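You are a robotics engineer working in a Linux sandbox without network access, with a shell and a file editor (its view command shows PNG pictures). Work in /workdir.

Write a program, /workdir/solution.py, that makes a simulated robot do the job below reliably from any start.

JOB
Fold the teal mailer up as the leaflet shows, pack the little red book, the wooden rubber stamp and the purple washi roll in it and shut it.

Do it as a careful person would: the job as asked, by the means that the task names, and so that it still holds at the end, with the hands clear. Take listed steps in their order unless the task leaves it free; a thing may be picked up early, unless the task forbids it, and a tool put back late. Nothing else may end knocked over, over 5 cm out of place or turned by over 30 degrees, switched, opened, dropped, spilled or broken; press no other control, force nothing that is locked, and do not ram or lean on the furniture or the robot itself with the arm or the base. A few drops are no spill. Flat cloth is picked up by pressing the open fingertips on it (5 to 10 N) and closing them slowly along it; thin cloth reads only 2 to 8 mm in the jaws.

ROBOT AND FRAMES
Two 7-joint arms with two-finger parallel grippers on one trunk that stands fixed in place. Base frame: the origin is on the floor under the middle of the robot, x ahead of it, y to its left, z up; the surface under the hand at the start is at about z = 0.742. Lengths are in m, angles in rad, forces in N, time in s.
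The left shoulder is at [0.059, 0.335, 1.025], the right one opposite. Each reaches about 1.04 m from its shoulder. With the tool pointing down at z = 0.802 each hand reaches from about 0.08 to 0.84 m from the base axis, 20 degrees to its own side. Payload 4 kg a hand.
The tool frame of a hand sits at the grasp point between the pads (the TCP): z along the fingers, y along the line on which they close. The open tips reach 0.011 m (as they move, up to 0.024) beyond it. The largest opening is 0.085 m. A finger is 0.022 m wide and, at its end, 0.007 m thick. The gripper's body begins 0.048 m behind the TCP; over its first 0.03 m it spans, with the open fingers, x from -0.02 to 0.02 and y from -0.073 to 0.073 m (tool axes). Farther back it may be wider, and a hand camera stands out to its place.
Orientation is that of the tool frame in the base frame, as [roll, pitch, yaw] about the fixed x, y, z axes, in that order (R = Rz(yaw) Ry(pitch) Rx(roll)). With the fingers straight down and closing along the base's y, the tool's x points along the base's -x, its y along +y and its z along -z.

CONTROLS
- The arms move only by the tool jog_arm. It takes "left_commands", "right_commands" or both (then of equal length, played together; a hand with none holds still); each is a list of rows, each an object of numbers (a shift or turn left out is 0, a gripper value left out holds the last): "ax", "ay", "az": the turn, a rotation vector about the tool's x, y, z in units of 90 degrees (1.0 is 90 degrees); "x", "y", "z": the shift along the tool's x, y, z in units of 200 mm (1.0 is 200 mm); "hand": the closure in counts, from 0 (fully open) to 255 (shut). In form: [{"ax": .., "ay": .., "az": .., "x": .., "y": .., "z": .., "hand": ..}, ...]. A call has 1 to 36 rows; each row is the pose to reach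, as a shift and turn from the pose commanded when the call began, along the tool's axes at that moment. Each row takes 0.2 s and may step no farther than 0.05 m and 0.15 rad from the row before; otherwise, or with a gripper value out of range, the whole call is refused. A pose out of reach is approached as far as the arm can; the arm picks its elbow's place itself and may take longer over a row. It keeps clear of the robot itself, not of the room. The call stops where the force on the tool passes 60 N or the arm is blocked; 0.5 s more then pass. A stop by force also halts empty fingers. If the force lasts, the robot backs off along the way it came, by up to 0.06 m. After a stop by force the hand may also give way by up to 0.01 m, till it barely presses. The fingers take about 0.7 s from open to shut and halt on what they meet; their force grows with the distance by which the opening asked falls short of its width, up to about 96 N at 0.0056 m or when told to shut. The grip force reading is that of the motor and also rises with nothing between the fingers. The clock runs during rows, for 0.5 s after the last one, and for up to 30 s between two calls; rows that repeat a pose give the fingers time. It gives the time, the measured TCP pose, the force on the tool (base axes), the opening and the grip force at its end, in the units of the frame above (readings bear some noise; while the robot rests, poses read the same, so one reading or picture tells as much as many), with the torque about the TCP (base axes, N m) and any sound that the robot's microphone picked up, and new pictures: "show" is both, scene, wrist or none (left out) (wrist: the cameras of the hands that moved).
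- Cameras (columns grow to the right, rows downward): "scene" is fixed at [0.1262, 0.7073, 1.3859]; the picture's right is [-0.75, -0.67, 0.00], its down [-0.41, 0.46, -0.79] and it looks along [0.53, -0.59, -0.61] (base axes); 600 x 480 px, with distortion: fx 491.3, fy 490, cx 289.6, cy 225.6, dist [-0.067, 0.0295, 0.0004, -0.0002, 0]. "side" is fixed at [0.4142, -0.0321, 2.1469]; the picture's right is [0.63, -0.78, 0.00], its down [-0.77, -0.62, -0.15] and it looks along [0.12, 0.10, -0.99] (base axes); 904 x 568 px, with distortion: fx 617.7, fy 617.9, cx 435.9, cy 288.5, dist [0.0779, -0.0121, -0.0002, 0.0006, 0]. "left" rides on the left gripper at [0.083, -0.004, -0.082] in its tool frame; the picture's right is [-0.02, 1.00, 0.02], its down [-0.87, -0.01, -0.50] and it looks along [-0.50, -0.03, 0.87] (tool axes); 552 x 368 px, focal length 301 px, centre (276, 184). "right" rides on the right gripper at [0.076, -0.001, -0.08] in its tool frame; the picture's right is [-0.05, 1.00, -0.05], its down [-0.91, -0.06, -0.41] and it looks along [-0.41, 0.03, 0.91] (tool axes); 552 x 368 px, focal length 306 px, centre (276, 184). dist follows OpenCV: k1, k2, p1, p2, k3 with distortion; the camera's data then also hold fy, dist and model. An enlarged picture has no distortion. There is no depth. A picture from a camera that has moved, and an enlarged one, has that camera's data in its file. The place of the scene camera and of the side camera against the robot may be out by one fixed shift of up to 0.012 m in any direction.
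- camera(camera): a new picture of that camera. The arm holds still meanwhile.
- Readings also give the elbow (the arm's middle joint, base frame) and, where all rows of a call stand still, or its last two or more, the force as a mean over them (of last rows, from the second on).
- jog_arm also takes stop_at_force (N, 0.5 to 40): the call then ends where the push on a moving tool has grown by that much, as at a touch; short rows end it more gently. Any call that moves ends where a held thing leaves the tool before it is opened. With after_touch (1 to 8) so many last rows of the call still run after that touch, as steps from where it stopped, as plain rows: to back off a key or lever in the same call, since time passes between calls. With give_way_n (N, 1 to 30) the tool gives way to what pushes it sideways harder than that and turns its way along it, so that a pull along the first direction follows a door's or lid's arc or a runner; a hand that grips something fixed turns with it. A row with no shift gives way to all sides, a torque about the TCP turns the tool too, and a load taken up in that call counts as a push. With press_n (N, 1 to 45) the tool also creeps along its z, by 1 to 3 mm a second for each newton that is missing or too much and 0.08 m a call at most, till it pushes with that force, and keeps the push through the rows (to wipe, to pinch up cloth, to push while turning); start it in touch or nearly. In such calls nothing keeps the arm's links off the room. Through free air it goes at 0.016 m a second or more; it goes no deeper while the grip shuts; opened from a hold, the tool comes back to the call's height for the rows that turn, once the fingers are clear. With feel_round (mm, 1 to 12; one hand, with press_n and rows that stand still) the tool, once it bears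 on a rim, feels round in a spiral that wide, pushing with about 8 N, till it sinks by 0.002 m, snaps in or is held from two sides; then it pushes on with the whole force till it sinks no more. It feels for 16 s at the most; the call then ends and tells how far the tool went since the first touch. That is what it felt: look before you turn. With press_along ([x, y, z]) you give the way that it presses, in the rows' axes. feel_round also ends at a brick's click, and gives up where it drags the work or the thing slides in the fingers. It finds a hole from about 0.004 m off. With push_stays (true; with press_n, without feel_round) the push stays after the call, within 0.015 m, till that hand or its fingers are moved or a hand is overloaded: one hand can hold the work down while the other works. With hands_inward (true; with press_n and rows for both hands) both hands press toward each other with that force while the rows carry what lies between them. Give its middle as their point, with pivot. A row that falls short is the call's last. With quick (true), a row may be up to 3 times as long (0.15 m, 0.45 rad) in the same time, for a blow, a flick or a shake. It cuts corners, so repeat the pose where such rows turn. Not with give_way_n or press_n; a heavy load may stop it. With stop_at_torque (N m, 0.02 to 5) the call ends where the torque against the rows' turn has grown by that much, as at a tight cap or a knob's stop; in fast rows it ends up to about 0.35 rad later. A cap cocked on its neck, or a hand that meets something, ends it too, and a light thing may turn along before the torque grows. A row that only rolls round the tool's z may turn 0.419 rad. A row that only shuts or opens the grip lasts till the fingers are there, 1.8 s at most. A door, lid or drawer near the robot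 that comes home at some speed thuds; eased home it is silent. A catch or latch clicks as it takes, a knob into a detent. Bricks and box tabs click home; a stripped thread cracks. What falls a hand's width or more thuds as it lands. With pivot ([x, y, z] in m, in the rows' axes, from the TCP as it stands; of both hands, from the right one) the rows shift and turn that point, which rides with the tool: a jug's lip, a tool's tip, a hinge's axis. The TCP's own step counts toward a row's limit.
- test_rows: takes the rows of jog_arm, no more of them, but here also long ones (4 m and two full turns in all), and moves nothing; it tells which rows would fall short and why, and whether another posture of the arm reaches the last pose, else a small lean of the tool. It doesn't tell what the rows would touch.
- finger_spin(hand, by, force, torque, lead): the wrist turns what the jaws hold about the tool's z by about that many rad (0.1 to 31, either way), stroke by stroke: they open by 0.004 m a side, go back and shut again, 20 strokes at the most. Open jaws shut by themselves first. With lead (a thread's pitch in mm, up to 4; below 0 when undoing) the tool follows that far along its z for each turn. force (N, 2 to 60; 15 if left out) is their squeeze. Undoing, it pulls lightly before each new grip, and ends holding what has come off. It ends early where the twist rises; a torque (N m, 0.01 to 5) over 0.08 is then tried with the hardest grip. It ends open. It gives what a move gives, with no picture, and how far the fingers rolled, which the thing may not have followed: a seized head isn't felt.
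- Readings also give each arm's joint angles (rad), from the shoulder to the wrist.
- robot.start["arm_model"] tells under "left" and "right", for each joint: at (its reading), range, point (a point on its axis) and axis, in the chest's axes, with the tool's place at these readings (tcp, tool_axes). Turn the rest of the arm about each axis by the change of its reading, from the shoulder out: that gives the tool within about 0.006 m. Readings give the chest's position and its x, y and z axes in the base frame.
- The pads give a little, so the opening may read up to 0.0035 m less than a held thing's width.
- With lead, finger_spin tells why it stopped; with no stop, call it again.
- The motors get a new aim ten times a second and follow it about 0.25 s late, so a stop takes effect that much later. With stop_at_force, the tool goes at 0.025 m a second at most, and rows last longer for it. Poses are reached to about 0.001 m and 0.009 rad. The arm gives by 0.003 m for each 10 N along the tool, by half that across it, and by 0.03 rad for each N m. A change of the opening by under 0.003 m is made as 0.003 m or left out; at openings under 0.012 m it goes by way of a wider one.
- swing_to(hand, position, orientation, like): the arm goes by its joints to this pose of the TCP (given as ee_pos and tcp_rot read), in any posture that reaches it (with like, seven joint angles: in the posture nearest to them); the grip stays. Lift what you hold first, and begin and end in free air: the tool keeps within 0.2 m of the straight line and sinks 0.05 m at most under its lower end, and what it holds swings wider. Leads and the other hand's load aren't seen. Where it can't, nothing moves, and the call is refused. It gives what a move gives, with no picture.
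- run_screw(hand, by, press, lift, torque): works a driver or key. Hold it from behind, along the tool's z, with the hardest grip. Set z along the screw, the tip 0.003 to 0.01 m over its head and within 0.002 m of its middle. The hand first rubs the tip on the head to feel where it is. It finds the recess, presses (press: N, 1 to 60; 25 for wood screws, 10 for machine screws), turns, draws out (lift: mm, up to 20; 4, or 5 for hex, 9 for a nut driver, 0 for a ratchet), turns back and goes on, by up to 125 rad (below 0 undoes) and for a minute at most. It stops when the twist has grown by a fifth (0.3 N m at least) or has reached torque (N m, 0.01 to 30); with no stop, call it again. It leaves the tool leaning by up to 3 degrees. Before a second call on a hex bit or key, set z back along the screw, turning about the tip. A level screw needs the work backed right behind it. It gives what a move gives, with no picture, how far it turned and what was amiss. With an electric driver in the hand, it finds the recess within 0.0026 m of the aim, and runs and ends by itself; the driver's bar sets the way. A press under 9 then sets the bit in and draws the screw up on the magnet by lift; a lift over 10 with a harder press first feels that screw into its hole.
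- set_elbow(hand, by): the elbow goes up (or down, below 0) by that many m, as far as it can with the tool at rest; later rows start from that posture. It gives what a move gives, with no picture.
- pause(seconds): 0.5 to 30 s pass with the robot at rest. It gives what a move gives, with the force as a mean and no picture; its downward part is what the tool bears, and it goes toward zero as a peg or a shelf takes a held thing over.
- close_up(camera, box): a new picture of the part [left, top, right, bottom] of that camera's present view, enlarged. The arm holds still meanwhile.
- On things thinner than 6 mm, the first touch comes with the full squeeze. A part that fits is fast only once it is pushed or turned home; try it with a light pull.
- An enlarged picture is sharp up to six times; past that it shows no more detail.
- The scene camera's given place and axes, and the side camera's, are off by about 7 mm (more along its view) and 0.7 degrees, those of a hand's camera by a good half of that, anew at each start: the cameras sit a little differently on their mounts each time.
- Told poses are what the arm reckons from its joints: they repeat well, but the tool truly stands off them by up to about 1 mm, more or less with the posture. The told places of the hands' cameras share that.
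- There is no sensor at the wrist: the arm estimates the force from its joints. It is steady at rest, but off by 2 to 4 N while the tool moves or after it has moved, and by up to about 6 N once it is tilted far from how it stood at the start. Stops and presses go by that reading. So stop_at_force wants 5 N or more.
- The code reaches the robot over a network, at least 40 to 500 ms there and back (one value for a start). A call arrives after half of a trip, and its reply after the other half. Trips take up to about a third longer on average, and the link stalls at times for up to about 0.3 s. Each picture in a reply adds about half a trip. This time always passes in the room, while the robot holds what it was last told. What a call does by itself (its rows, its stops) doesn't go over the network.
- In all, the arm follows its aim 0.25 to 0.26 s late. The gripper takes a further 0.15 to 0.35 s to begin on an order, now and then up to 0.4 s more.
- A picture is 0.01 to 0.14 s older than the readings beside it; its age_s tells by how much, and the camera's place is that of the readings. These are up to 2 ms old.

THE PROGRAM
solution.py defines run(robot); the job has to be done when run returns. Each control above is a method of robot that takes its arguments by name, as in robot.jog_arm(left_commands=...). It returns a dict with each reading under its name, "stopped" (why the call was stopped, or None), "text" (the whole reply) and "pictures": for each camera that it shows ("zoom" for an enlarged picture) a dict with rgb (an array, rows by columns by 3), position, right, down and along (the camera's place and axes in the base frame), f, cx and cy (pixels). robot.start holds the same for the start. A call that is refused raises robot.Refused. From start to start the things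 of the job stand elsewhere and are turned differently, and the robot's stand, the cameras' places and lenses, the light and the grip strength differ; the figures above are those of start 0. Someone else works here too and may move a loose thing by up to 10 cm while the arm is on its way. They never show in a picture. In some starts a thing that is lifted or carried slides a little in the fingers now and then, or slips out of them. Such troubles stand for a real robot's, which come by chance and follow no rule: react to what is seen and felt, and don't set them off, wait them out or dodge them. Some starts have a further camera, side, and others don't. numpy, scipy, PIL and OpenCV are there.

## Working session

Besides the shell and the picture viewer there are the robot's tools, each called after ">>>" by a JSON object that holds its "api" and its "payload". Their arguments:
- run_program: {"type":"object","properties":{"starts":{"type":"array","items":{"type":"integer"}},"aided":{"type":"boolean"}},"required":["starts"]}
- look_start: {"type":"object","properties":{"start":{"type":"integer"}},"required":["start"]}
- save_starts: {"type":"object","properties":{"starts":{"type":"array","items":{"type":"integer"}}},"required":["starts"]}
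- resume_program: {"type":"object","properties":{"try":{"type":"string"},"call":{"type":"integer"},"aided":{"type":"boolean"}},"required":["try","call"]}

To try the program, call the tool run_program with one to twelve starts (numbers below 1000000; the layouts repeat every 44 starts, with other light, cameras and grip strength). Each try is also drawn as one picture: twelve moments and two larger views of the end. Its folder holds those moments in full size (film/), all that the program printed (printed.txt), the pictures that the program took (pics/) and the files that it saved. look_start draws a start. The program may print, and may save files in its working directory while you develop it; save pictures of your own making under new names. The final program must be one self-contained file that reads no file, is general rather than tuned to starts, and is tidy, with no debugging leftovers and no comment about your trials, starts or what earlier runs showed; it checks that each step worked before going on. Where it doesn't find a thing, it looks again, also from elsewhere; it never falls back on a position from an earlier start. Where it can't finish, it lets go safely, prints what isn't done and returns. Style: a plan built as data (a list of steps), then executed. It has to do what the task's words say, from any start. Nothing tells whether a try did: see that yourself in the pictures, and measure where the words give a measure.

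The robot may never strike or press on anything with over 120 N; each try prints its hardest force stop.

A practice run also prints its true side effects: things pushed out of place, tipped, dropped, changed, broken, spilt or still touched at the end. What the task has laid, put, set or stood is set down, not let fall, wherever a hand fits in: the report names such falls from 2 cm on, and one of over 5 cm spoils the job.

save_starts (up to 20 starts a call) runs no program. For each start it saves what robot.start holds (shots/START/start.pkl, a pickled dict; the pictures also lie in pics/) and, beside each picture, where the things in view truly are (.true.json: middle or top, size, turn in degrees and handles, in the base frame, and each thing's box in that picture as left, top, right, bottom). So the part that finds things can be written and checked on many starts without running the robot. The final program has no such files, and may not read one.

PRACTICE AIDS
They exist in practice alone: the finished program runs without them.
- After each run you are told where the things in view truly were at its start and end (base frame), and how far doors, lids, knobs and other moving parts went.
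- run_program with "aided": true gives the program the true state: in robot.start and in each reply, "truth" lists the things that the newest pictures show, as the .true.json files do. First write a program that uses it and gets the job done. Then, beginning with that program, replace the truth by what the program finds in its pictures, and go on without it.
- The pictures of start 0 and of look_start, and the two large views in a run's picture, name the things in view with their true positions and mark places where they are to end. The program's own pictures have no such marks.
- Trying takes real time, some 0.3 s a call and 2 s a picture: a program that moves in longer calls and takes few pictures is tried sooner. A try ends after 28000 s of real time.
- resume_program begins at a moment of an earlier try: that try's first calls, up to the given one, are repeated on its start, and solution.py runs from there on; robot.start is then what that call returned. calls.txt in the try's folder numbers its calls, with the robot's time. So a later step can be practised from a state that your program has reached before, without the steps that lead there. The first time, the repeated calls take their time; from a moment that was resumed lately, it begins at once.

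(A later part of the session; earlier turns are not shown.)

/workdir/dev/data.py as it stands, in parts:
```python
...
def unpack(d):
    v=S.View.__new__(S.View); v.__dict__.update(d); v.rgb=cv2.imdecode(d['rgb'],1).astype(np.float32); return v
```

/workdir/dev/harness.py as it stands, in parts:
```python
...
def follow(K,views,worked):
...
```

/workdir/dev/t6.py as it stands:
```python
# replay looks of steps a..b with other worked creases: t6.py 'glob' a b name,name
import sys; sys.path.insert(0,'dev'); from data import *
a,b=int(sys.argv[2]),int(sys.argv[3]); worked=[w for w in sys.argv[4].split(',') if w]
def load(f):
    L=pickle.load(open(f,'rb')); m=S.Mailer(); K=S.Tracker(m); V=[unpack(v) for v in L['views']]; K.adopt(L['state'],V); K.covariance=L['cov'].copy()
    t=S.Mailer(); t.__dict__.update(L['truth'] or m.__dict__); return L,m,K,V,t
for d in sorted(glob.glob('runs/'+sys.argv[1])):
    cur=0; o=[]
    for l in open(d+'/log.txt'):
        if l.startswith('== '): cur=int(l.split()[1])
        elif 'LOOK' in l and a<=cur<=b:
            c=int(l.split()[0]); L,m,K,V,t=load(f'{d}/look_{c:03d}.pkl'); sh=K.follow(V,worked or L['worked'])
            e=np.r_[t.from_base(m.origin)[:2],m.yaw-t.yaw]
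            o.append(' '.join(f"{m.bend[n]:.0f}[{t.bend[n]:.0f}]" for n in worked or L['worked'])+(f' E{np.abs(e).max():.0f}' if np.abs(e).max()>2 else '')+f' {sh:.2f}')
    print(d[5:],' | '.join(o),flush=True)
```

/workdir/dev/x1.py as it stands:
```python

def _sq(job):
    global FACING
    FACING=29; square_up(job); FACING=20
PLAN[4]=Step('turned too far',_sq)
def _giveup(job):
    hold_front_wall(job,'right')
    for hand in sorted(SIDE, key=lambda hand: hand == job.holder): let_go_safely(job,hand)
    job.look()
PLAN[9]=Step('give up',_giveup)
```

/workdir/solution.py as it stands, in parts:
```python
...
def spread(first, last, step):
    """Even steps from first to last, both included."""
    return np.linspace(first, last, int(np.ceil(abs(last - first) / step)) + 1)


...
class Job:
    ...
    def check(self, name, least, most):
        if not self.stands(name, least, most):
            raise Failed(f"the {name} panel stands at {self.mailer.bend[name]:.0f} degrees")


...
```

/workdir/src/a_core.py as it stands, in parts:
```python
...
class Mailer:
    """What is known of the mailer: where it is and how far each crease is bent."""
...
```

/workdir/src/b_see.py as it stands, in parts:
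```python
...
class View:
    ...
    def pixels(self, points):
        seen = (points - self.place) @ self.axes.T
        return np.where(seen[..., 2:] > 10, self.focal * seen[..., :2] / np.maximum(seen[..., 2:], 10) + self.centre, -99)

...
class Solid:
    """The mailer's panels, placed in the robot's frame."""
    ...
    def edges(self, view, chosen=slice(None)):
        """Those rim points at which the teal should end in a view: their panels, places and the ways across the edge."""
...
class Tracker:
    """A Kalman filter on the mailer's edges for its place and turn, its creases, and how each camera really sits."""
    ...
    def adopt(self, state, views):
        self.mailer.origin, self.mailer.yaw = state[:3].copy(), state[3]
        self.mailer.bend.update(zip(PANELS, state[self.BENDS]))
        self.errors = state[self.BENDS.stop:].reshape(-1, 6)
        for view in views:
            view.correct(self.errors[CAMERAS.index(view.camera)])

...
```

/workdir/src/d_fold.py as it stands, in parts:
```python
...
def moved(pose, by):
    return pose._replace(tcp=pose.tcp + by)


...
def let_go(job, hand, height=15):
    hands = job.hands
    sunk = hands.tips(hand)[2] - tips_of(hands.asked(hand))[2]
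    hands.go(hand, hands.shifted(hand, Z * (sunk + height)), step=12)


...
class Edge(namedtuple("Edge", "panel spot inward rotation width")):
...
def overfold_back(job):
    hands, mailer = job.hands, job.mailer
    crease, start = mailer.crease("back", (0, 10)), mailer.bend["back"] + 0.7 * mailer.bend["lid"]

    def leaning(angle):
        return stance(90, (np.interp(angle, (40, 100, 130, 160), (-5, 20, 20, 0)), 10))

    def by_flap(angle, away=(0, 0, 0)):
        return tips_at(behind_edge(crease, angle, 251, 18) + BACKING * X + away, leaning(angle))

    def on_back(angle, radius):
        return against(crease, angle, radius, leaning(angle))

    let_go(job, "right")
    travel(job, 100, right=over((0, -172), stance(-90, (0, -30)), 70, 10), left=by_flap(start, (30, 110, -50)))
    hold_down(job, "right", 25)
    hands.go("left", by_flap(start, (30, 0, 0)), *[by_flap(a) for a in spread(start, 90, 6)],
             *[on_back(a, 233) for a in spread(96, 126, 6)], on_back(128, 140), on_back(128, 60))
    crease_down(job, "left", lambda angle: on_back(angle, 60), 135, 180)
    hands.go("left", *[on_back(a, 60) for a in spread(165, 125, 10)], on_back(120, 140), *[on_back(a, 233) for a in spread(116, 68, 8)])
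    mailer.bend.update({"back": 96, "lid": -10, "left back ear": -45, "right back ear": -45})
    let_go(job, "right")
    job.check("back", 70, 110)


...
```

```bash
cd /workdir && for s in $(ls -d runs/037_* | sed 's/.*start//'); do echo "-- $s"; dev/s 37 $s 7 8 | grep -E "LOOK|LOST" | cut -c1-200; dev/s 37 $s 7 7 | grep crease_down | tail -1 | cut -c1-200; done
```

```text
-- 10
88 LOOK(-4 -4 0) 0.98
107 LOOK(-2 -1 0) 0.90 front=96[82] back=102 lid=-8[-4] lbe=-45 rbe=-44
113 LOOK(1 0 -0) 0.97 front=92[89]
102 214s crease_down L(2.2 9.8 21.2) e(2.8 -0.4 16.4) F(-2 2 37) w0.0 rF(-6 -2 23)
-- 14
79 LOOK(0 -0 0) 0.98
95 LOOK(0 0 0) 0.82 front=95[82] back=100 lid=-9 lbe=-45 rbe=-45
101 LOOK(2 1 0) 0.97 front=90
90 181s crease_down L(3.5 9.9 21.4) e(4.1 0.1 16.5) F(-1 5 37) w0.0 rF(-5 -3 22)
-- 15
82 LOOK(0 1 0) 0.95 ERR(-0.5 1.3 -0.1)
98 LOOK(0 -0 0) 0.87 front=97[82] back=101 lid=-9 lbe=-45 rbe=-45
104 LOOK(1 0 0) 0.97 front=91
93 179s crease_down L(2.8 9.8 21.3) e(3.6 -0.1 16.4) F(-1 4 39) w0.0 rF(-7 -3 23)
-- 17
84 LOOK(0 0 0) 0.99
100 LOOK(0 0 0) 0.98 back=95 lid=-14 lbe=-45 rbe=-43
106 LOOK(1 0 0) 0.98 front=91
95 205s crease_down L(3.7 10.2 21.5) e(4.4 0.1 16.6) F(2 3 40) w0.0 rF(-6 -3 23)
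-- 18
84 LOOK(0 -2 0) 0.97
101 LOOK(-2 0 0) 0.88 front=88[82] back=102[100] lid=-8[-4] lbe=-47 rbe=-46
107 LOOK(1 1 0) 0.95 ERR(0.6 -1.3 -0.1) front=89
95 187s crease_down L(2.1 10.4 21.9) e(2.9 0.4 17.0) F(-2 4 31) w0.0 rF(-2 -3 22)
-- 19
-- 20
84 LOOK(0 0 0) 0.98
100 LOOK(0 -0 0) 0.87 front=97[82] back=101 lid=-8[-5] lbe=-45 rbe=-45
106 LOOK(1 0 0) 0.98 front=91
95 170s crease_down L(3.5 10.1 21.4) e(4.0 0.1 16.5) F(2 5 38) w0.0 rF(-5 -4 24)
-- 21
75 LOOK(-2 -1 0) 0.97
92 LOOK(-1 -1 0) 0.84 front=97[82] back=99 lid=-10 lbe=-45 rbe=-44
98 LOOK(1 1 0) 0.97 front=92[89]
86 166s crease_down L(3.3 10.5 21.3) e(4.0 0.4 16.4) F(-1 5 37) w0.0 rF(-4 -4 21)
-- 22
85 LOOK(-4 -5 0) 0.97
108 LOOK(-2 -2 0) 0.81 front=97[82] back=102[99] lid=-8[-2] lbe=-45 rbe=-43[-41]
114 LOOK(1 1 0) 0.95 front=91
103 185s crease_down L(2.5 10.2 22.2) e(2.6 0.0 11.5) F(2 2 27) w0.0 rF(-4 0 24)
-- 23
90 LOOK(-4 -6 0) 0.97
113 LOOK(-3 -2 0) 0.74 ERR(-0.9 1.4 0.1) front=86[82] back=99[93] lid=-9[3] lfe=-48 lbe=-45 rbe=-45[-22]
119 LOOK(1 1 0) 0.77 ERR(-0.6 1.6 -0.1) front=88 flap=6[1] rw=-3[-0]
108 213s crease_down L(5.7 10.0 30.2) e(4.6 -0.1 13.8) F(2 5 31) w0.0 rF(-6 0 21)
-- 24
84 LOOK(0 0 0) 0.97 lbe=-4
100 LOOK(0 0 0) 0.86 front=98[82] back=101 lid=-8[-5] lbe=-45 rbe=-46
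106 LOOK(2 1 0) 0.95 front=91[89]
95 200s crease_down L(3.8 10.2 21.2) e(4.4 0.2 16.3) F(1 3 39) w0.0 rF(-2 3 23)
-- 5
81 LOOK(0 1 0) 0.99
98 LOOK(0 0 0) 0.69 front=97[82] back=100 lid=-8 lbe=-45 rbe=-46
104 LOOK(1 0 -0) 0.99 front=90
92 171s crease_down L(3.3 10.4 21.4) e(4.0 0.3 16.5) F(0 2 38) w0.0 rF(-7 -1 21)
```

```bash
cd /workdir && export OMP_NUM_THREADS=1 && python3 - <<'E'
import re
s=open('dev/t6.py').read()
s=s.replace("; sh=K.follow","; m.bend.update(eval('dict('+(sys.argv[5] if len(sys.argv)>5 else '')+')')); sh=K.follow").replace("elif 'LOOK' in l and a<=cur<=b:","elif 'LOOK' in l and a<=cur<=b and (len(sys.argv)<6 or pickle.load(open(f'{d}/look_{int(l.split()[0]):03d}.pkl','rb'))['worked']):")
open('dev/t6.py','w').write(s)
E
(python3 dev/t6.py '037_*' 7 7 back 'front=83,back=98,lid=-3';  python3 dev/t6.py '04[01]_*' 8 8 back 'front=83,back=98,lid=-3') > /tmp/o1 &
(python3 dev/t6.py '037_*' 7 7 back,lid 'front=83,back=98,lid=-3';  python3 dev/t6.py '04[01]_*' 8 8 back,lid 'front=83,back=98,lid=-3') > /tmp/o2; wait; paste /tmp/o1 /tmp/o2
```

```text
037_start10 100[100] 0.98	037_start10 100[100] -4[-4] 0.98
037_start14 98[100] 0.94	037_start14 99[100] -7[-8] 0.95
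037_start15 99[100] 0.97	037_start15 100[100] -7[-7] 0.98
037_start17 90[97] 0.85	037_start17 96[97] -15[-16] 0.92
037_start18 99[100] 0.96	037_start18 101[100] -7[-4] 0.96
037_start19 	037_start19 
037_start20 100[100] 0.98	037_start20 100[100] -6[-5] 0.98
037_start21 97[99] 0.95	037_start21 98[99] -9[-9] 0.96
037_start22 99[99] 0.96	037_start22 100[99] -5[-2] 0.96
037_start23 95[93] 0.80	037_start23 97[93] -4[3] 0.83
037_start24 100[100] 0.98	037_start24 100[100] -6[-5] 0.98
037_start5 99[100] 0.95	037_start5 99[100] -7[-7] 0.95
040_start19 98[99] 0.97	040_start19 99[99] -7[-6] 0.97
041_start19 111[94] 0.69	041_start19 110[94] -18[1] 0.84
```

```bash
cd /workdir && ls dev; cat dev/data.py; head -c 1500 dev/at; grep -n "truly\|back wall\|lid" runs/041_start19/printed.txt | head
```

```text
at
b
b2
d4
data.py
dry.py
e1.py
e2.py
e3.py
ed.py
find.py
harness.py
l
last
lib.py
mont.py
n
peek.py
rect.py
s
t1.py
t2.py
t3.py
t4.py
t5.py
t6.py
trays.py
x1.py
"""labelled looks of earlier runs"""
import sys,glob,os,re,json,pickle,types,numpy as np,cv2
np.set_printoptions(precision=1,suppress=True,linewidth=200)
S=types.ModuleType('S'); exec(compile('\n'.join(open(f).read() for f in sorted(glob.glob('/workdir/src/*.py'))),'src','exec'),S.__dict__)
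def picture(f):
    p=json.load(open(f[:-4]+'.json')); p['rgb']=cv2.imread(f)[...,::-1]; c=os.path.basename(f)[:-4].split('_')[1]
    return S.View('scene' if c=='zoom' else c,p,None)
def elbow(hand,pose):
    s=S.SIDE[hand]; sh=np.array([59,335*s,1025.]); w=pose.tcp-pose.rotation[:,2]*310; d=np.linalg.norm(w-sh); n=(w-sh)/d; L1,L2=421,314
    a=(L1**2-L2**2+d*d)/(2*d); h=np.sqrt(max(L1**2-a*a,0)); u=np.array([0,0.4*s,1]); u=u-n*(u@n); u/=np.linalg.norm(u); return sh+a*n+h*u
def looks(run,start):
    d=f'/workdir/runs/{run:03d}_start{start}'; calls=[l for l in open(d+'/calls.txt') if re.match(r'\s*\d+',l)]
    ispic=[('camera' in l or 'close_up' in l) for l in calls]; allp=sorted(glob.glob(d+'/pics/*.png')); pics=[f for f in allp if not os.path.basename(f).startswith('000')]
    step={}; cur=0; fn=''
    for l in open(d+'/log.txt'):
        if l.startswith('== '): cur=int(l.split()[1])
        elif 'LOOK' in l: step[int(l.split()[0])]=(cur,fn)
        elif re.match(r'\d+ \d+s',l): fn=l.split()[2]
    for f in sorted(glob.glob(d+'/look_*.pkl')):
        c=int(f[-7:-4]); L=pickle.load(open(f,'rb')); n=sum(ispic[:c]); k=0
        while c and ispic[c-1-k]: k+=1
        L['files']=pics[n-k:n][:3] if c else [f for f in allp if os.path.basename(f).startswith('000') and 'side' not in f]
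        L['call']=c; L['step']=step.get(c); L['poses']={h:S.Pose(*p) for h,p in L['poses'].items()}
        L['shape']=np.vstack([S.arm_shape(h,p,elbow(h,p)) for h,p in L['poses'].items()]); yield L
def short(n): return ''.join(w[0] for w in n.split()) if ' ' in n else n
def draw(views,mailer,shape,w=780):
    out=[]
    for v in views:
        k=w/v.size[0]; im=cv2.resize(v.rgb.astype(np.uint8)[...,::-1],None,fx=k,fy=k); pa,P,A=S.Solid(mailer).edges(v,np.ones(len(S.RIM_PANEL),bool),shape); o=S.edge_offsets(v,P,A,2.5)
        for p,x in zip(v.pixels(P),o): cv2.circle(im,tuple(np.int32((p+.5)*k*8)),12,(0,255,0) if abs(x)<1 else (0,255,255) if x==x else (0,0,255),-1,cv2.LINE_AA,3)
        out.append(cv2.copyMakeBorder(im,0,int(w*.8)+1-im.shape[0],0,0,0))
    return out
NAMES={'book':'little red book','stamp':'wooden rubber stamp','roll':'purple washi roll'}
def shot(i):
    s=pickle.load(open(f'/workdir/shots/{i}/start.pkl','rb'))
    T={t['name']:t for f in glob.glob(f'/workdir/shots/{i}/pics/*.true.json') for t in (lambda j:j if isinstance(j,list) else j['things'])(json.load(open(f)))}
    return s,T
def unpack(d):
    v=S.View.__new__(S.View); v.__dict__.update(d); v.rgb=cv2.imdecode(d['rgb'],1).astype(np.float32); return v
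#!/usr/bin/env python3
# dev/at RUN:START:CALL[:cam,cam] ... [cols w] : pictures of the look that ended at this call -> /tmp/a.png
import sys,glob,os,re,subprocess
fs=[]; opt=[a for a in sys.argv[1:] if ':' not in a] or ['3','520']
for a in sys.argv[1:]:
    if ':' not in a: continue
    p=a.split(':'); d=f'/workdir/runs/{int(p[0]):03d}_start{p[1]}'; c=int(p[2]); cams=p[3].split(',') if len(p)>3 else None
    calls=[l for l in open(d+'/calls.txt') if re.match(r'\s*\d+',l)]
    ispic=[('camera' in l or 'close_up' in l) for l in calls]; n=sum(ispic[:c]); k=0
    while ispic[c-1-k]: k+=1
    pics=[f for f in sorted(glob.glob(d+'/pics/*.png')) if not os.path.basename(f).startswith('000')]
    fs+=[f for f in pics[n-k:n] if not cams or any(x in os.path.basename(f) for x in cams)]
print(*[os.path.basename(f) for f in fs]); subprocess.run(['/workdir/dev/mont.py',*opt,*fs])
```

```bash
cd /workdir && dev/at 41:19:136:left,right,zoom 3 520
```

```text
Traceback (most recent call last):
  File "/workdir/dev/mont.py", line 10, in <module>
    h=max(i.shape[0] for i in ims); ims=[np.pad(i,((0,h-i.shape[0]),(0,0),(0,0))) for i in ims]
ValueError: max() iterable argument is empty
```

View /tmp/a.png

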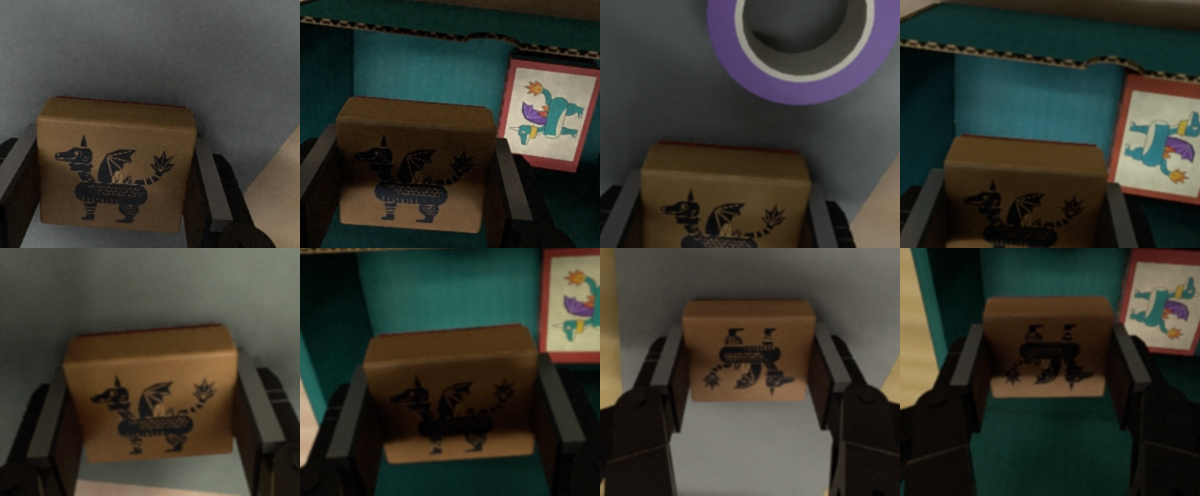

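```bash
cd /workdir && cat > dev/v <<'E'
#!/usr/bin/env python3
# dev/v RUN:START:CALL ... [w] : saved look with truth (green) and estimate (magenta) rims -> /tmp/a.png
import sys,os; os.environ['OMP_NUM_THREADS']='1'; sys.path.insert(0,'/workdir/dev'); from data import *
w=int(([a for a in sys.argv[1:] if ':' not in a] or [520])[0]); rows=[]
for a in sys.argv[1:]:
    if ':' not in a: continue
    r,s,c=a.split(':'); L=pickle.load(open(f'/workdir/runs/{int(r):03d}_start{s}/look_{int(c):03d}.pkl','rb'))
    m=S.Mailer(); K=S.Tracker(m); V=[unpack(v) for v in L['views']]; K.adopt(L['state'],V); K.covariance=L['cov'].copy(); K.follow(V,L['worked'])
    t=S.Mailer(); t.__dict__.update(L['truth'] or m.__dict__); out=[]
    for v in V:
        k=w/v.size[0]; im=cv2.resize(v.rgb.astype(np.uint8)[...,::-1],None,fx=k,fy=k)
        for mm,col in ((t,(0,255,0)),(m,(255,0,255))):
            for p in v.pixels(S.Solid(mm).edges(v)[1]): cv2.circle(im,tuple(np.int32((p+.5)*k*8)),10,col,-1,cv2.LINE_AA,3)
        out.append(cv2.copyMakeBorder(im,0,int(w*.82)-im.shape[0],0,w-im.shape[1],0))
    rows.append(np.hstack(out+[out[0]*0]*(3-len(out))))
cv2.imwrite('/tmp/a.png',np.vstack(rows))
E
chmod +x dev/v; dev/v 41:19:136
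```

```text
(no output)
```

View /tmp/a.png

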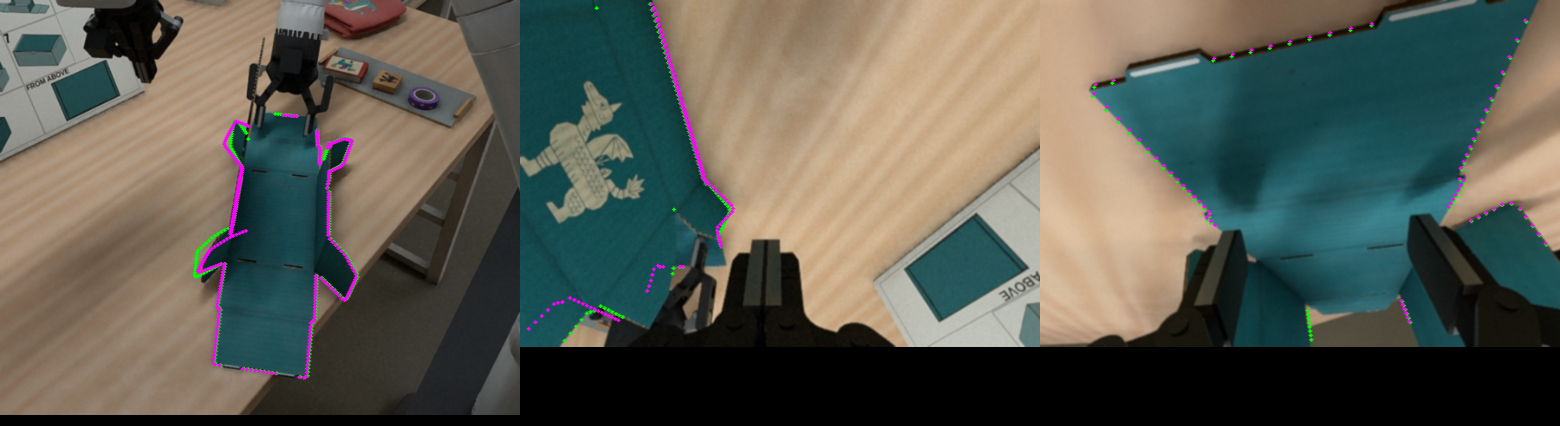

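```bash
cd /workdir && export OMP_NUM_THREADS=1 && python3 - <<'E'
import sys; sys.path.insert(0,'dev'); from ed import *
sub('src/d_fold.py','''*[on_back(a, 233) for a in spread(116, 68, 8)])
    mailer.bend.update({"back": 96, "lid": -10, "left back ear": -45, "right back ear": -45})
    let_go(job, "right")
    job.check("back", 70, 110)''','''*[on_back(a, 233) for a in spread(116, 68, 8)],
             moved(on_back(68, 233), 210 * Y))
    mailer.bend.update({"front": 85, "back": 98, "lid": -6, "left back ear": -45, "right back ear": -45})
    let_go(job, "right")
    job.check("back", 70, 118)''')
E
python3 dev/dry.py 470 240 20 8 11 | tail -15 | cut -c1-200; SIDE=1 dev/b2 41:19 8 9; cat dev/x1.py >> solution.py
```

```text
  t=183.3 r n= 3 right top:2(pad1@0) right inner:0(pad-1@0)
9 give up
  t=190.1 r n=13 front:-5(pad-1@8)
  t=191.2 r n= 1 front:-5(pad-1@0)
  t=201.9 r n= 6 front:1(pad-1@0)
  t=208.4 r n=28 front:1(pad-1@0)
10 draw the mailer out
11 fold the left ears in
  t=216.5 l n=21 LIMIT (0.16, 'lj6') short 0
  t=220.6 l n=16 back:-5(pad-1@7) left back ear:-5(pad-1@7) left wing:-7(link1@7)
  t=228.7 l n=36 left back ear:-4(pad-1@7) left wing:-2(link1@7)
  t=245.2 l n=36 left front ear:-4(pad-1@10)
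  t=250.9 l n=24 front:-4(inner-1@1) left front ear:-4(inner-1@1)
  t=254.2 l n=12 front:2(inner-1@0) left front ear:2(inner-1@0)
time 254.19999999999993
resume 041_start19 call 112
```

>>> {"api": "resume_program", "payload": {"try": "041_start19", "call": 112, "aided": true}}

```text
start 19: the program ran to its end; ended at 272 s after 39 calls; force stops 0; side effects: none; picture: runs/042_start19/film.png
truly, at the start (base frame, m): teal mailer middle [0.447, 0.197, 0.748], turned -101.0 degrees; little red book middle [0.518, -0.193, 0.761], turned 11.0 degrees; teal mailer inside top [0.451, 0.196, 0.749], turned -101.0 degrees; wooden rubber stamp middle [0.434, -0.196, 0.761], turned -85.0 degrees; purple washi roll middle [0.362, -0.186, 0.76], turned -4.0 degrees; teal mailer back wall middle [0.541, 0.179, 0.748], turned to -0.0 degrees (shut 90.0, open 0.0); teal mailer left back ear middle [0.562, 0.299, 0.748], turned to 0.0 degrees (shut 90.0, open 0.0); teal mailer left outer wall middle [0.472, 0.33, 0.748], turned to -0.0 degrees (shut 90.0, open 0.0); order board middle [0.432, -0.212, 0.754], turned -93.0 degrees; teal mailer lid middle [0.633, 0.162, 0.748], turned to -0.0 degrees (shut 90.0, open 0.0); teal mailer front wall middle [0.353, 0.215, 0.748], turned to 0.0 degrees (shut 90.0, open 0.0); teal mailer left wall top middle [0.479, 0.369, 0.748], turned to 0.0 degrees (shut 90.0, open 0.0); teal mailer right back ear middle [0.517, 0.06, 0.748], turned to 0.0 degrees (shut 90.0, open 0.0); teal mailer left lid wing middle [0.654, 0.274, 0.748], turned to 0.0 degrees (shut 90.0, open 0.0); teal mailer left front ear middle [0.377, 0.334, 0.748], turned to -0.0 degrees (shut 90.0, open 0.0); teal mailer right outer wall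 middle [0.422, 0.065, 0.748], turned to -0.0 degrees (shut 90.0, open 0.0)
truly, at the end (base frame, m): teal mailer middle [0.444, 0.216, 0.748], turned -68.0 degrees; little red book middle [0.518, -0.193, 0.761], turned 11.0 degrees; teal mailer inside top [0.448, 0.218, 0.749], turned -68.0 degrees; wooden rubber stamp middle [0.434, -0.196, 0.761], turned -85.0 degrees; purple washi roll middle [0.362, -0.186, 0.76], turned -4.0 degrees; teal mailer right lid wing middle [0.534, 0.13, 0.878], turned to 0.1 degrees (shut 90.0, open 0.0); teal mailer tuck flap middle [0.492, 0.235, 0.968], turned to 1.2 degrees (shut 90.0, open 0.0); teal mailer lid middle [0.491, 0.235, 0.878], turned to -7.3 degrees (shut 90.0, open 0.0); teal mailer right front ear middle [0.415, 0.081, 0.783], turned to -44.5 degrees (shut 90.0, open 0.0); teal mailer front wall middle [0.389, 0.194, 0.784], turned to 89.0 degrees (shut 90.0, open 0.0); teal mailer right back ear middle [0.555, 0.138, 0.785], turned to -43.1 degrees (shut 90.0, open 0.0); teal mailer right outer wall middle [0.495, 0.091, 0.748], turned to 0.0 degrees (shut 90.0, open 0.0); teal mailer back wall middle [0.495, 0.237, 0.784], turned to 96.8 degrees (shut 90.0, open 0.0); teal mailer right wall top middle [0.51, 0.054, 0.748], turned to -0.4 degrees (shut 90.0, open 0.0); teal mailer left lid wing middle [0.448, 0.341, 0.878], turned to 0.1 degrees (shut 90.0, open 0.0); teal mailer right inner wall middle [0.525, 0.018, 0.748], turned to 0.3 degrees (shut 90.0, open 0.0)
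truly, parts that move: teal mailer back wall turns from 90 (shut) to 0 (open) degrees: -0 at the start, -0 to 162.6 on the way, 96.8 at the end; teal mailer left back ear turns from 90 (shut) to 0 (open) degrees: 0 at the start, -78.4 to 0.1 on the way, -43.2 at the end; teal mailer left outer wall turns from 90 (shut) to 0 (open) degrees: -0 at the start, -0 to -0 on the way, 0 at the end; teal mailer lid turns from 90 (shut) to 0 (open) degrees: -0 at the start, -25.3 to 20.3 on the way, -7.3 at the end; teal mailer front wall turns from 90 (shut) to 0 (open) degrees: 0 at the start, 0 to 161.8 on the way, 89 at the end; teal mailer left wall top turns from 90 (shut) to 0 (open) degrees: 0 at the start, 0 to 0 on the way, -0 at the end; teal mailer right back ear turns from 90 (shut) to 0 (open) degrees: 0 at the start, -78.4 to 0.2 on the way, -43.1 at the end; teal mailer left lid wing turns from 90 (shut) to 0 (open) degrees: 0 at the start, 0 to 5 on the way, 0.1 at the end
```

```bash
cd /workdir && dev/s 42 19 8 9 | cut -c1-200 | tail -28
```

```text
117 200s press R(1.9 -171.1 8.6) e(1.9 0.9 14.5) F(-5 -4 22) w70.4 g9
120 LOOK(-1 -2 0) 0.92 zerr-0.9 front=89 back=41 lid=9 lfe=-47 rfe=-45
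121 207s overfold_back L(28.1 10.6 53.0) e(0.9 0.5 0.1) F(1 0 1) w0.0 rF(-4 -3 22)
122 210s crease_down L(17.8 9.6 46.9) e(0.7 -0.4 2.0) F(3 -1 2) w0.0 rF(-4 -3 22)
123 212s crease_down L(15.3 9.7 44.0) e(1.8 -0.2 3.1) F(4 0 3) w0.0 rF(-4 -3 22)
124 214s crease_down L(13.3 9.8 41.2) e(3.0 -0.2 4.5) F(5 0 7) w0.0 rF(-4 -3 22)
125 216s crease_down L(11.9 9.7 38.6) e(4.5 -0.3 6.4) F(6 -1 10) w0.0 rF(-4 -3 22)
126 218s crease_down L(10.8 9.5 36.1) e(5.9 -0.4 8.7) F(7 -1 15) w0.0 rF(-4 -3 22)
127 220s crease_down L(10.2 9.4 34.1) e(7.4 -0.4 12.0) F(7 1 22) w0.0 rF(-4 -3 21)
128 222s crease_down L(10.0 9.3 31.6) e(8.8 -0.6 15.1) F(8 1 29) w0.0 rF(-4 -3 21)
129 224s crease_down L(10.1 8.9 29.2) e(9.9 -1.0 18.4) F(8 2 36) w0.0 rF(-4 -3 21)
130 225s crease_down L(9.3 8.7 27.6) e(9.2 -1.1 16.8) F(8 1 33) w0.0 rF(-4 -3 21)
131 226s crease_down L(8.3 8.9 25.6) e(8.2 -1.0 14.8) F(7 1 28) w0.0 rF(-4 -3 21)
132 228s crease_down L(6.5 8.6 21.4) e(7.0 -1.2 16.4) F(5 1 33) w0.0 rF(-4 -3 21)
133 234s crease_down L(6.5 8.9 20.5) e(7.0 -1.0 15.5) F(6 1 31) w0.0 rF(-4 -3 21)
134 240s overfold_back L(161.5 219.4 210.9) e(0.7 -0.7 -0.7) F(0 -1 -2) w0.0 rF(-4 -3 22)
135 241s let_go R(1.3 -170.3 23.2) e(0.4 -0.1 -0.1) F(0 -0 -1) w68.8
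138 LOOK(-7 2 2) 0.98 front=82 back=100 lid=-8 lbe=-44 rbe=-45
== 9 give up
139 246s hold_front_wall R(-64.3 -42.5 45.2) e(0.4 -0.5 0.3) F(-1 0 -0) w43.5
140 251s hold_front_wall R(-59.1 -42.2 44.9) e(0.6 -0.2 0.0) F(-1 -1 -1) w2.9 g48
141 252s hold_front_wall R(-58.4 -42.1 44.9) e(1.3 -0.1 4.0) F(-2 -2 6) w2.9 g48
144 LOOK(2 -1 -1) 0.81 front=87
145 256s let_go_safely L(172.8 213.2 211.2) e(-0.5 0.9 0.3) F(-1 -1 -1) w9.9
146 262s let_go_safely L(181.7 226.9 349.7) e(-1.6 1.1 0.5) F(-1 -1 -2) w9.9
147 264s let_go_safely R(-60.4 -41.4 44.8) e(0.0 0.0 0.0) F(-1 -1 -1) w12.8
148 271s let_go_safely R(-62.4 -75.3 173.2) e(-0.8 0.1 -4.0) F(-1 0 -0) w12.8
151 LOOK(0 0 -0) 0.96
```

```bash
cd /workdir && export OMP_NUM_THREADS=1 && SIDE=1 dev/b2 && python3 dev/dry.py 470 240 20 0 31 | tail -3 | cut -c1-200; cat dev/n
```

```text
  t=598.2 l n=21 lid:-4(pad-1@3) flap:0(backing-1@4)
  t=601.7 l n=13 lid:-1(pad-1@0)
time 601.7000000000003
#!/bin/bash
# dev/n RUN [starts] : notable lines
r=$(printf %03d $1); shift; st="$@"; [ -z "$st" ] && st=$(ls -d /workdir/runs/${r}_start* | sed 's/.*start//')
for s in $st; do echo "#### $s"; awk '/^== /{s=$2} /ERR|LOST|SEAT|COVERED|NONE|   !|Failed|Error/{print s": "$0} /lift_by_edge/{n[s]++} /LOOK/{k[s]++} /^[0-9]+ [0-9]+s /{t=$2} END{print "lift calls",n[5],n[7],"looks",k[4],k[5],k[6]+0,k[7],k[11],k[13],k[16],k[19],k[26],k[28],"t",t}' /workdir/runs/${r}_start$s/log.txt | python3 -c "
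import sys,re
for l in sys.stdin:
    if '! heard: click, click' in l or re.match(r'(8|16|19): .*left the tool',l) or l.startswith('2: ') and 'NONE' not in l: continue
    m=re.search(r'ERR\(([^)]*)\)',l)
    if m and max(abs(float(x)) for x in m[1].split()[:2])<(3 if 'LOOK' in l else 3.5): continue
    m=re.search(r'SEAT (\S+) scale \S+ (\S+)',l)
    if m and m[2]!='False' and float(m[1])>.68 and abs(float(m[2]))<1: continue
    if 'COVERED' in l and 'True' in l: continue
    print(' '.join(l.split())[:150])
"; done
```

>>> {"api": "run_program", "payload": {"starts": [44,45,46,47,48,50,51,52,53,55,56,57], "aided": true}}

```text
start 44: the program ran to its end; ended at 713 s after 426 calls; force stops 0; side effects: none; picture: runs/043_start44/film.png
truly, at the start (base frame, m): teal mailer middle [0.489, 0.172, 0.743], turned -82.0 degrees; little red book middle [0.691, -0.164, 0.755], turned -112.0 degrees; teal mailer inside top [0.493, 0.172, 0.745], turned -82.0 degrees; wooden rubber stamp middle [0.609, -0.157, 0.756], turned -76.0 degrees; purple washi roll middle [0.526, -0.159, 0.755], turned 110.0 degrees; teal mailer left outer wall middle [0.471, 0.306, 0.743], turned to -0.0 degrees (shut 90.0, open 0.0); teal mailer left back ear middle [0.567, 0.305, 0.743], turned to 0.0 degrees (shut 90.0, open 0.0); teal mailer left wall top middle [0.466, 0.345, 0.743], turned to 0.0 degrees (shut 90.0, open 0.0); teal mailer left front ear middle [0.38, 0.28, 0.743], turned to -0.0 degrees (shut 90.0, open 0.0); teal mailer back wall middle [0.584, 0.185, 0.743], turned to -0.0 degrees (shut 90.0, open 0.0); teal mailer front wall middle [0.395, 0.159, 0.743], turned to -0.0 degrees (shut 90.0, open 0.0); teal mailer left inner wall middle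 [0.461, 0.384, 0.743], turned to 0.0 degrees (shut 90.0, open 0.0); order board middle [0.607, -0.17, 0.748], turned -82.0 degrees; teal mailer left lid wing middle [0.662, 0.31, 0.743], turned to 0.0 degrees (shut 90.0, open 0.0); teal mailer lid middle [0.677, 0.197, 0.743], turned to -0.0 degrees (shut 90.0, open 0.0); teal mailer right inner wall middle [0.518, -0.04, 0.743], turned to 0.0 degrees (shut 90.0, open 0.0)
truly, at the end (base frame, m): teal mailer middle [0.491, 0.196, 0.743], turned -89.0 degrees; little red book middle [0.495, 0.246, 0.752], turned -2.0 degrees; teal mailer inside top [0.495, 0.196, 0.745], turned -89.0 degrees; wooden rubber stamp middle [0.469, 0.169, 0.753], turned -90.0 degrees; purple washi roll middle [0.521, 0.166, 0.752], turned 135.0 degrees; teal mailer left wall top middle [0.49, 0.291, 0.816], turned to 93.5 degrees (shut 90.0, open 0.0); teal mailer right wall top middle [0.492, 0.101, 0.816], turned to 92.0 degrees (shut 90.0, open 0.0); teal mailer left lid wing middle [0.491, 0.282, 0.787], turned to 91.9 degrees (shut 90.0, open 0.0); teal mailer right back ear middle [0.524, 0.101, 0.778], turned to 89.5 degrees (shut 90.0, open 0.0); teal mailer lid middle [0.491, 0.196, 0.814], turned to 91.5 degrees (shut 90.0, open 0.0); teal mailer left front ear middle [0.457, 0.291, 0.779], turned to 89.5 degrees (shut 90.0, open 0.0); teal mailer left outer wall middle [0.49, 0.295, 0.78], turned to 89.6 degrees (shut 90.0, open 0.0); teal mailer left inner wall middle [0.49, 0.288, 0.78], turned to 85.9 degrees (shut 90.0, open 0.0); teal mailer right outer wall middle [0.492, 0.098, 0.78], turned to 89.6 degrees (shut 90.0, open 0.0); teal mailer right lid wing middle [0.493, 0.111, 0.787], turned to 93.1 degrees (shut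 90.0, open 0.0); teal mailer right inner wall middle [0.492, 0.105, 0.78], turned to 87.4 degrees (shut 90.0, open 0.0)
truly, parts that move: teal mailer left outer wall turns from 90 (shut) to 0 (open) degrees: -0 at the start, -0 to 90.4 on the way, 89.6 at the end; teal mailer left back ear turns from 90 (shut) to 0 (open) degrees: 0 at the start, -78.8 to 169.1 on the way, 89.5 at the end; teal mailer left wall top turns from 90 (shut) to 0 (open) degrees: 0 at the start, 0 to 98 on the way, 93.5 at the end; teal mailer left front ear turns from 90 (shut) to 0 (open) degrees: -0 at the start, -78.9 to 172 on the way, 89.5 at the end; teal mailer back wall turns from 90 (shut) to 0 (open) degrees: -0 at the start, -0 to 162.8 on the way, 90.8 at the end; teal mailer front wall turns from 90 (shut) to 0 (open) degrees: -0 at the start, -0 to 161.7 on the way, 89.4 at the end; teal mailer left inner wall turns from 90 (shut) to 0 (open) degrees: 0 at the start, 0 to 110.4 on the way, 85.9 at the end; teal mailer left lid wing turns from 90 (shut) to 0 (open) degrees: 0 at the start, 0 to 157.3 on the way, 91.9 at the end

start 45: the program ran to its end; ended at 654 s after 390 calls; force stops 0; side effects: none; picture: runs/043_start45/film.png
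truly, at the start (base frame, m): teal mailer middle [0.36, 0.229, 0.746], turned -94.0 degrees; little red book middle [0.622, -0.112, 0.758], turned -27.0 degrees; teal mailer inside top [0.364, 0.228, 0.747], turned -94.0 degrees; wooden rubber stamp middle [0.436, -0.136, 0.759], turned -70.0 degrees; purple washi roll middle [0.531, -0.139, 0.759], turned -78.0 degrees; teal mailer back wall middle [0.456, 0.222, 0.746], turned to -0.0 degrees (shut 90.0, open 0.0); teal mailer left back ear middle [0.462, 0.343, 0.746], turned to 0.0 degrees (shut 90.0, open 0.0); teal mailer lid middle [0.549, 0.216, 0.746], turned to -0.0 degrees (shut 90.0, open 0.0); teal mailer left lid wing middle [0.557, 0.33, 0.746], turned to 0.0 degrees (shut 90.0, open 0.0); teal mailer left outer wall middle [0.369, 0.363, 0.746], turned to -0.0 degrees (shut 90.0, open 0.0); teal mailer left wall top middle [0.372, 0.403, 0.746], turned to 0.0 degrees (shut 90.0, open 0.0); teal mailer right back ear middle [0.446, 0.101, 0.746], turned to 0.0 degrees (shut 90.0, open 0.0); teal mailer tuck flap middle [0.639, 0.21, 0.746], turned to -0.0 degrees (shut 90.0, open 0.0); teal mailer right lid wing middle [0.541, 0.102, 0.746], turned to 0.0 degrees (shut 90.0, open 0.0); order board middle [0.536, -0.122, 0.751], turned -84.0 degrees; teal mailer left inner wall middle [0.374, 0.442, 0.746], turned to 0.0 degrees (shut 90.0, open 0.0)
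truly, at the end (base frame, m): teal mailer middle [0.52, 0.222, 0.746], turned -96.0 degrees; little red book middle [0.527, 0.268, 0.755], turned -7.0 degrees; teal mailer inside top [0.524, 0.222, 0.747], turned -96.0 degrees; wooden rubber stamp middle [0.492, 0.196, 0.756], turned 84.0 degrees; purple washi roll middle [0.541, 0.187, 0.756], turned -55.0 degrees; teal mailer tuck flap middle [0.452, 0.23, 0.878], turned to 45.0 degrees (shut 90.0, open 0.0); teal mailer left lid wing middle [0.525, 0.308, 0.829], turned to 93.2 degrees (shut 90.0, open 0.0); teal mailer lid middle [0.531, 0.221, 0.851], turned to 54.2 degrees (shut 90.0, open 0.0); teal mailer left wall top middle [0.531, 0.317, 0.819], turned to 86.4 degrees (shut 90.0, open 0.0); teal mailer right wall top middle [0.51, 0.128, 0.819], turned to 87.1 degrees (shut 90.0, open 0.0); teal mailer left front ear middle [0.499, 0.32, 0.78], turned to 89.8 degrees (shut 90.0, open 0.0); teal mailer left inner wall middle [0.53, 0.313, 0.783], turned to 93.0 degrees (shut 90.0, open 0.0); teal mailer right lid wing middle [0.506, 0.138, 0.829], turned to 93.2 degrees (shut 90.0, open 0.0); teal mailer left outer wall middle [0.531, 0.32, 0.782], turned to 89.7 degrees (shut 90.0, open 0.0); teal mailer right back ear middle [0.542, 0.124, 0.78], turned to 89.5 degrees (shut 90.0, open 0.0); teal mailer front wall middle [0.462, 0.229, 0.782], turned to 90.8 degrees (shut 90.0, open 0.0)
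truly, parts that move: teal mailer back wall turns from 90 (shut) to 0 (open) degrees: -0 at the start, -0 to 163.3 on the way, 91 at the end; teal mailer left back ear turns from 90 (shut) to 0 (open) degrees: 0 at the start, -78.8 to 167 on the way, 89.8 at the end; teal mailer lid turns from 90 (shut) to 0 (open) degrees: -0 at the start, -26.6 to 87.7 on the way, 54.2 at the end; teal mailer left lid wing turns from 90 (shut) to 0 (open) degrees: 0 at the start, 0 to 159.7 on the way, 93.2 at the end; teal mailer left outer wall turns from 90 (shut) to 0 (open) degrees: -0 at the start, -0 to 90.4 on the way, 89.7 at the end; teal mailer left wall top turns from 90 (shut) to 0 (open) degrees: 0 at the start, 0 to 99.2 on the way, 86.4 at the end; teal mailer right back ear turns from 90 (shut) to 0 (open) degrees: 0 at the start, -78.8 to 162.3 on the way, 89.5 at the end; teal mailer tuck flap turns from 90 (shut) to 0 (open) degrees: -0 at the start, -0.5 to 101.9 on the way, 45 at the end
EXC 31 the lid does not go all the way down

start 46: the program ran to its end; ended at 834 s after 388 calls; force stops 0; side effects: none; picture: runs/043_start46/film.png
truly, at the start (base frame, m): teal mailer middle [0.419, 0.356, 0.742], turned -47.0 degrees; little red book middle [0.657, -0.078, 0.754], turned -87.0 degrees; teal mailer inside top [0.422, 0.359, 0.744], turned -47.0 degrees; wooden rubber stamp middle [0.58, -0.057, 0.755], turned -4.0 degrees; purple washi roll middle [0.468, -0.072, 0.755], turned 87.0 degrees; teal mailer lid middle [0.558, 0.485, 0.742], turned to -0.0 degrees (shut 90.0, open 0.0); teal mailer back wall middle [0.489, 0.421, 0.742], turned to -0.0 degrees (shut 90.0, open 0.0); teal mailer right lid wing middle [0.636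, 0.401, 0.742], turned to 0.0 degrees (shut 90.0, open 0.0); teal mailer right back ear middle [0.571, 0.331, 0.742], turned to 0.0 degrees (shut 90.0, open 0.0); teal mailer tuck flap middle [0.624, 0.546, 0.742], turned to -0.0 degrees (shut 90.0, open 0.0); teal mailer left lid wing middle [0.48, 0.569, 0.742], turned to 0.0 degrees (shut 90.0, open 0.0); teal mailer left back ear middle [0.406, 0.509, 0.742], turned to 0.0 degrees (shut 90.0, open 0.0); teal mailer right outer wall middle [0.511, 0.257, 0.742], turned to -0.0 degrees (shut 90.0, open 0.0); order board middle [0.568, -0.068, 0.747], turned -87.0 degrees; teal mailer left outer wall middle [0.327, 0.455, 0.742], turned to -0.0 degrees (shut 90.0, open 0.0); teal mailer right wall top middle [0.538, 0.228, 0.742], turned to 0.0 degrees (shut 90.0, open 0.0)
truly, at the end (base frame, m): teal mailer middle [0.503, 0.225, 0.742], turned -90.0 degrees; little red book middle [0.507, 0.268, 0.751], turned 180.0 degrees; teal mailer inside top [0.507, 0.225, 0.744], turned -90.0 degrees; wooden rubber stamp middle [0.48, 0.196, 0.752], turned 90.0 degrees; purple washi roll middle [0.529, 0.194, 0.752], turned 117.0 degrees; teal mailer left wall top middle [0.503, 0.32, 0.815], turned to 88.0 degrees (shut 90.0, open 0.0); teal mailer right wall top middle [0.503, 0.13, 0.815], turned to 88.6 degrees (shut 90.0, open 0.0); teal mailer left lid wing middle [0.504, 0.31, 0.786], turned to 93.8 degrees (shut 90.0, open 0.0); teal mailer lid middle [0.503, 0.225, 0.813], turned to 91.5 degrees (shut 90.0, open 0.0); teal mailer left front ear middle [0.47, 0.32, 0.778], turned to 89.5 degrees (shut 90.0, open 0.0); teal mailer right back ear middle [0.535, 0.13, 0.777], turned to 89.5 degrees (shut 90.0,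 open 0.0); teal mailer left inner wall middle [0.503, 0.316, 0.779], turned to 91.5 degrees (shut 90.0, open 0.0); teal mailer left outer wall middle [0.503, 0.323, 0.779], turned to 89.6 degrees (shut 90.0, open 0.0); teal mailer right outer wall middle [0.503, 0.126, 0.779], turned to 89.6 degrees (shut 90.0, open 0.0); teal mailer right lid wing middle [0.505, 0.14, 0.786], turned to 94.1 degrees (shut 90.0, open 0.0); order board middle [0.568, -0.068, 0.747], turned -87.0 degrees
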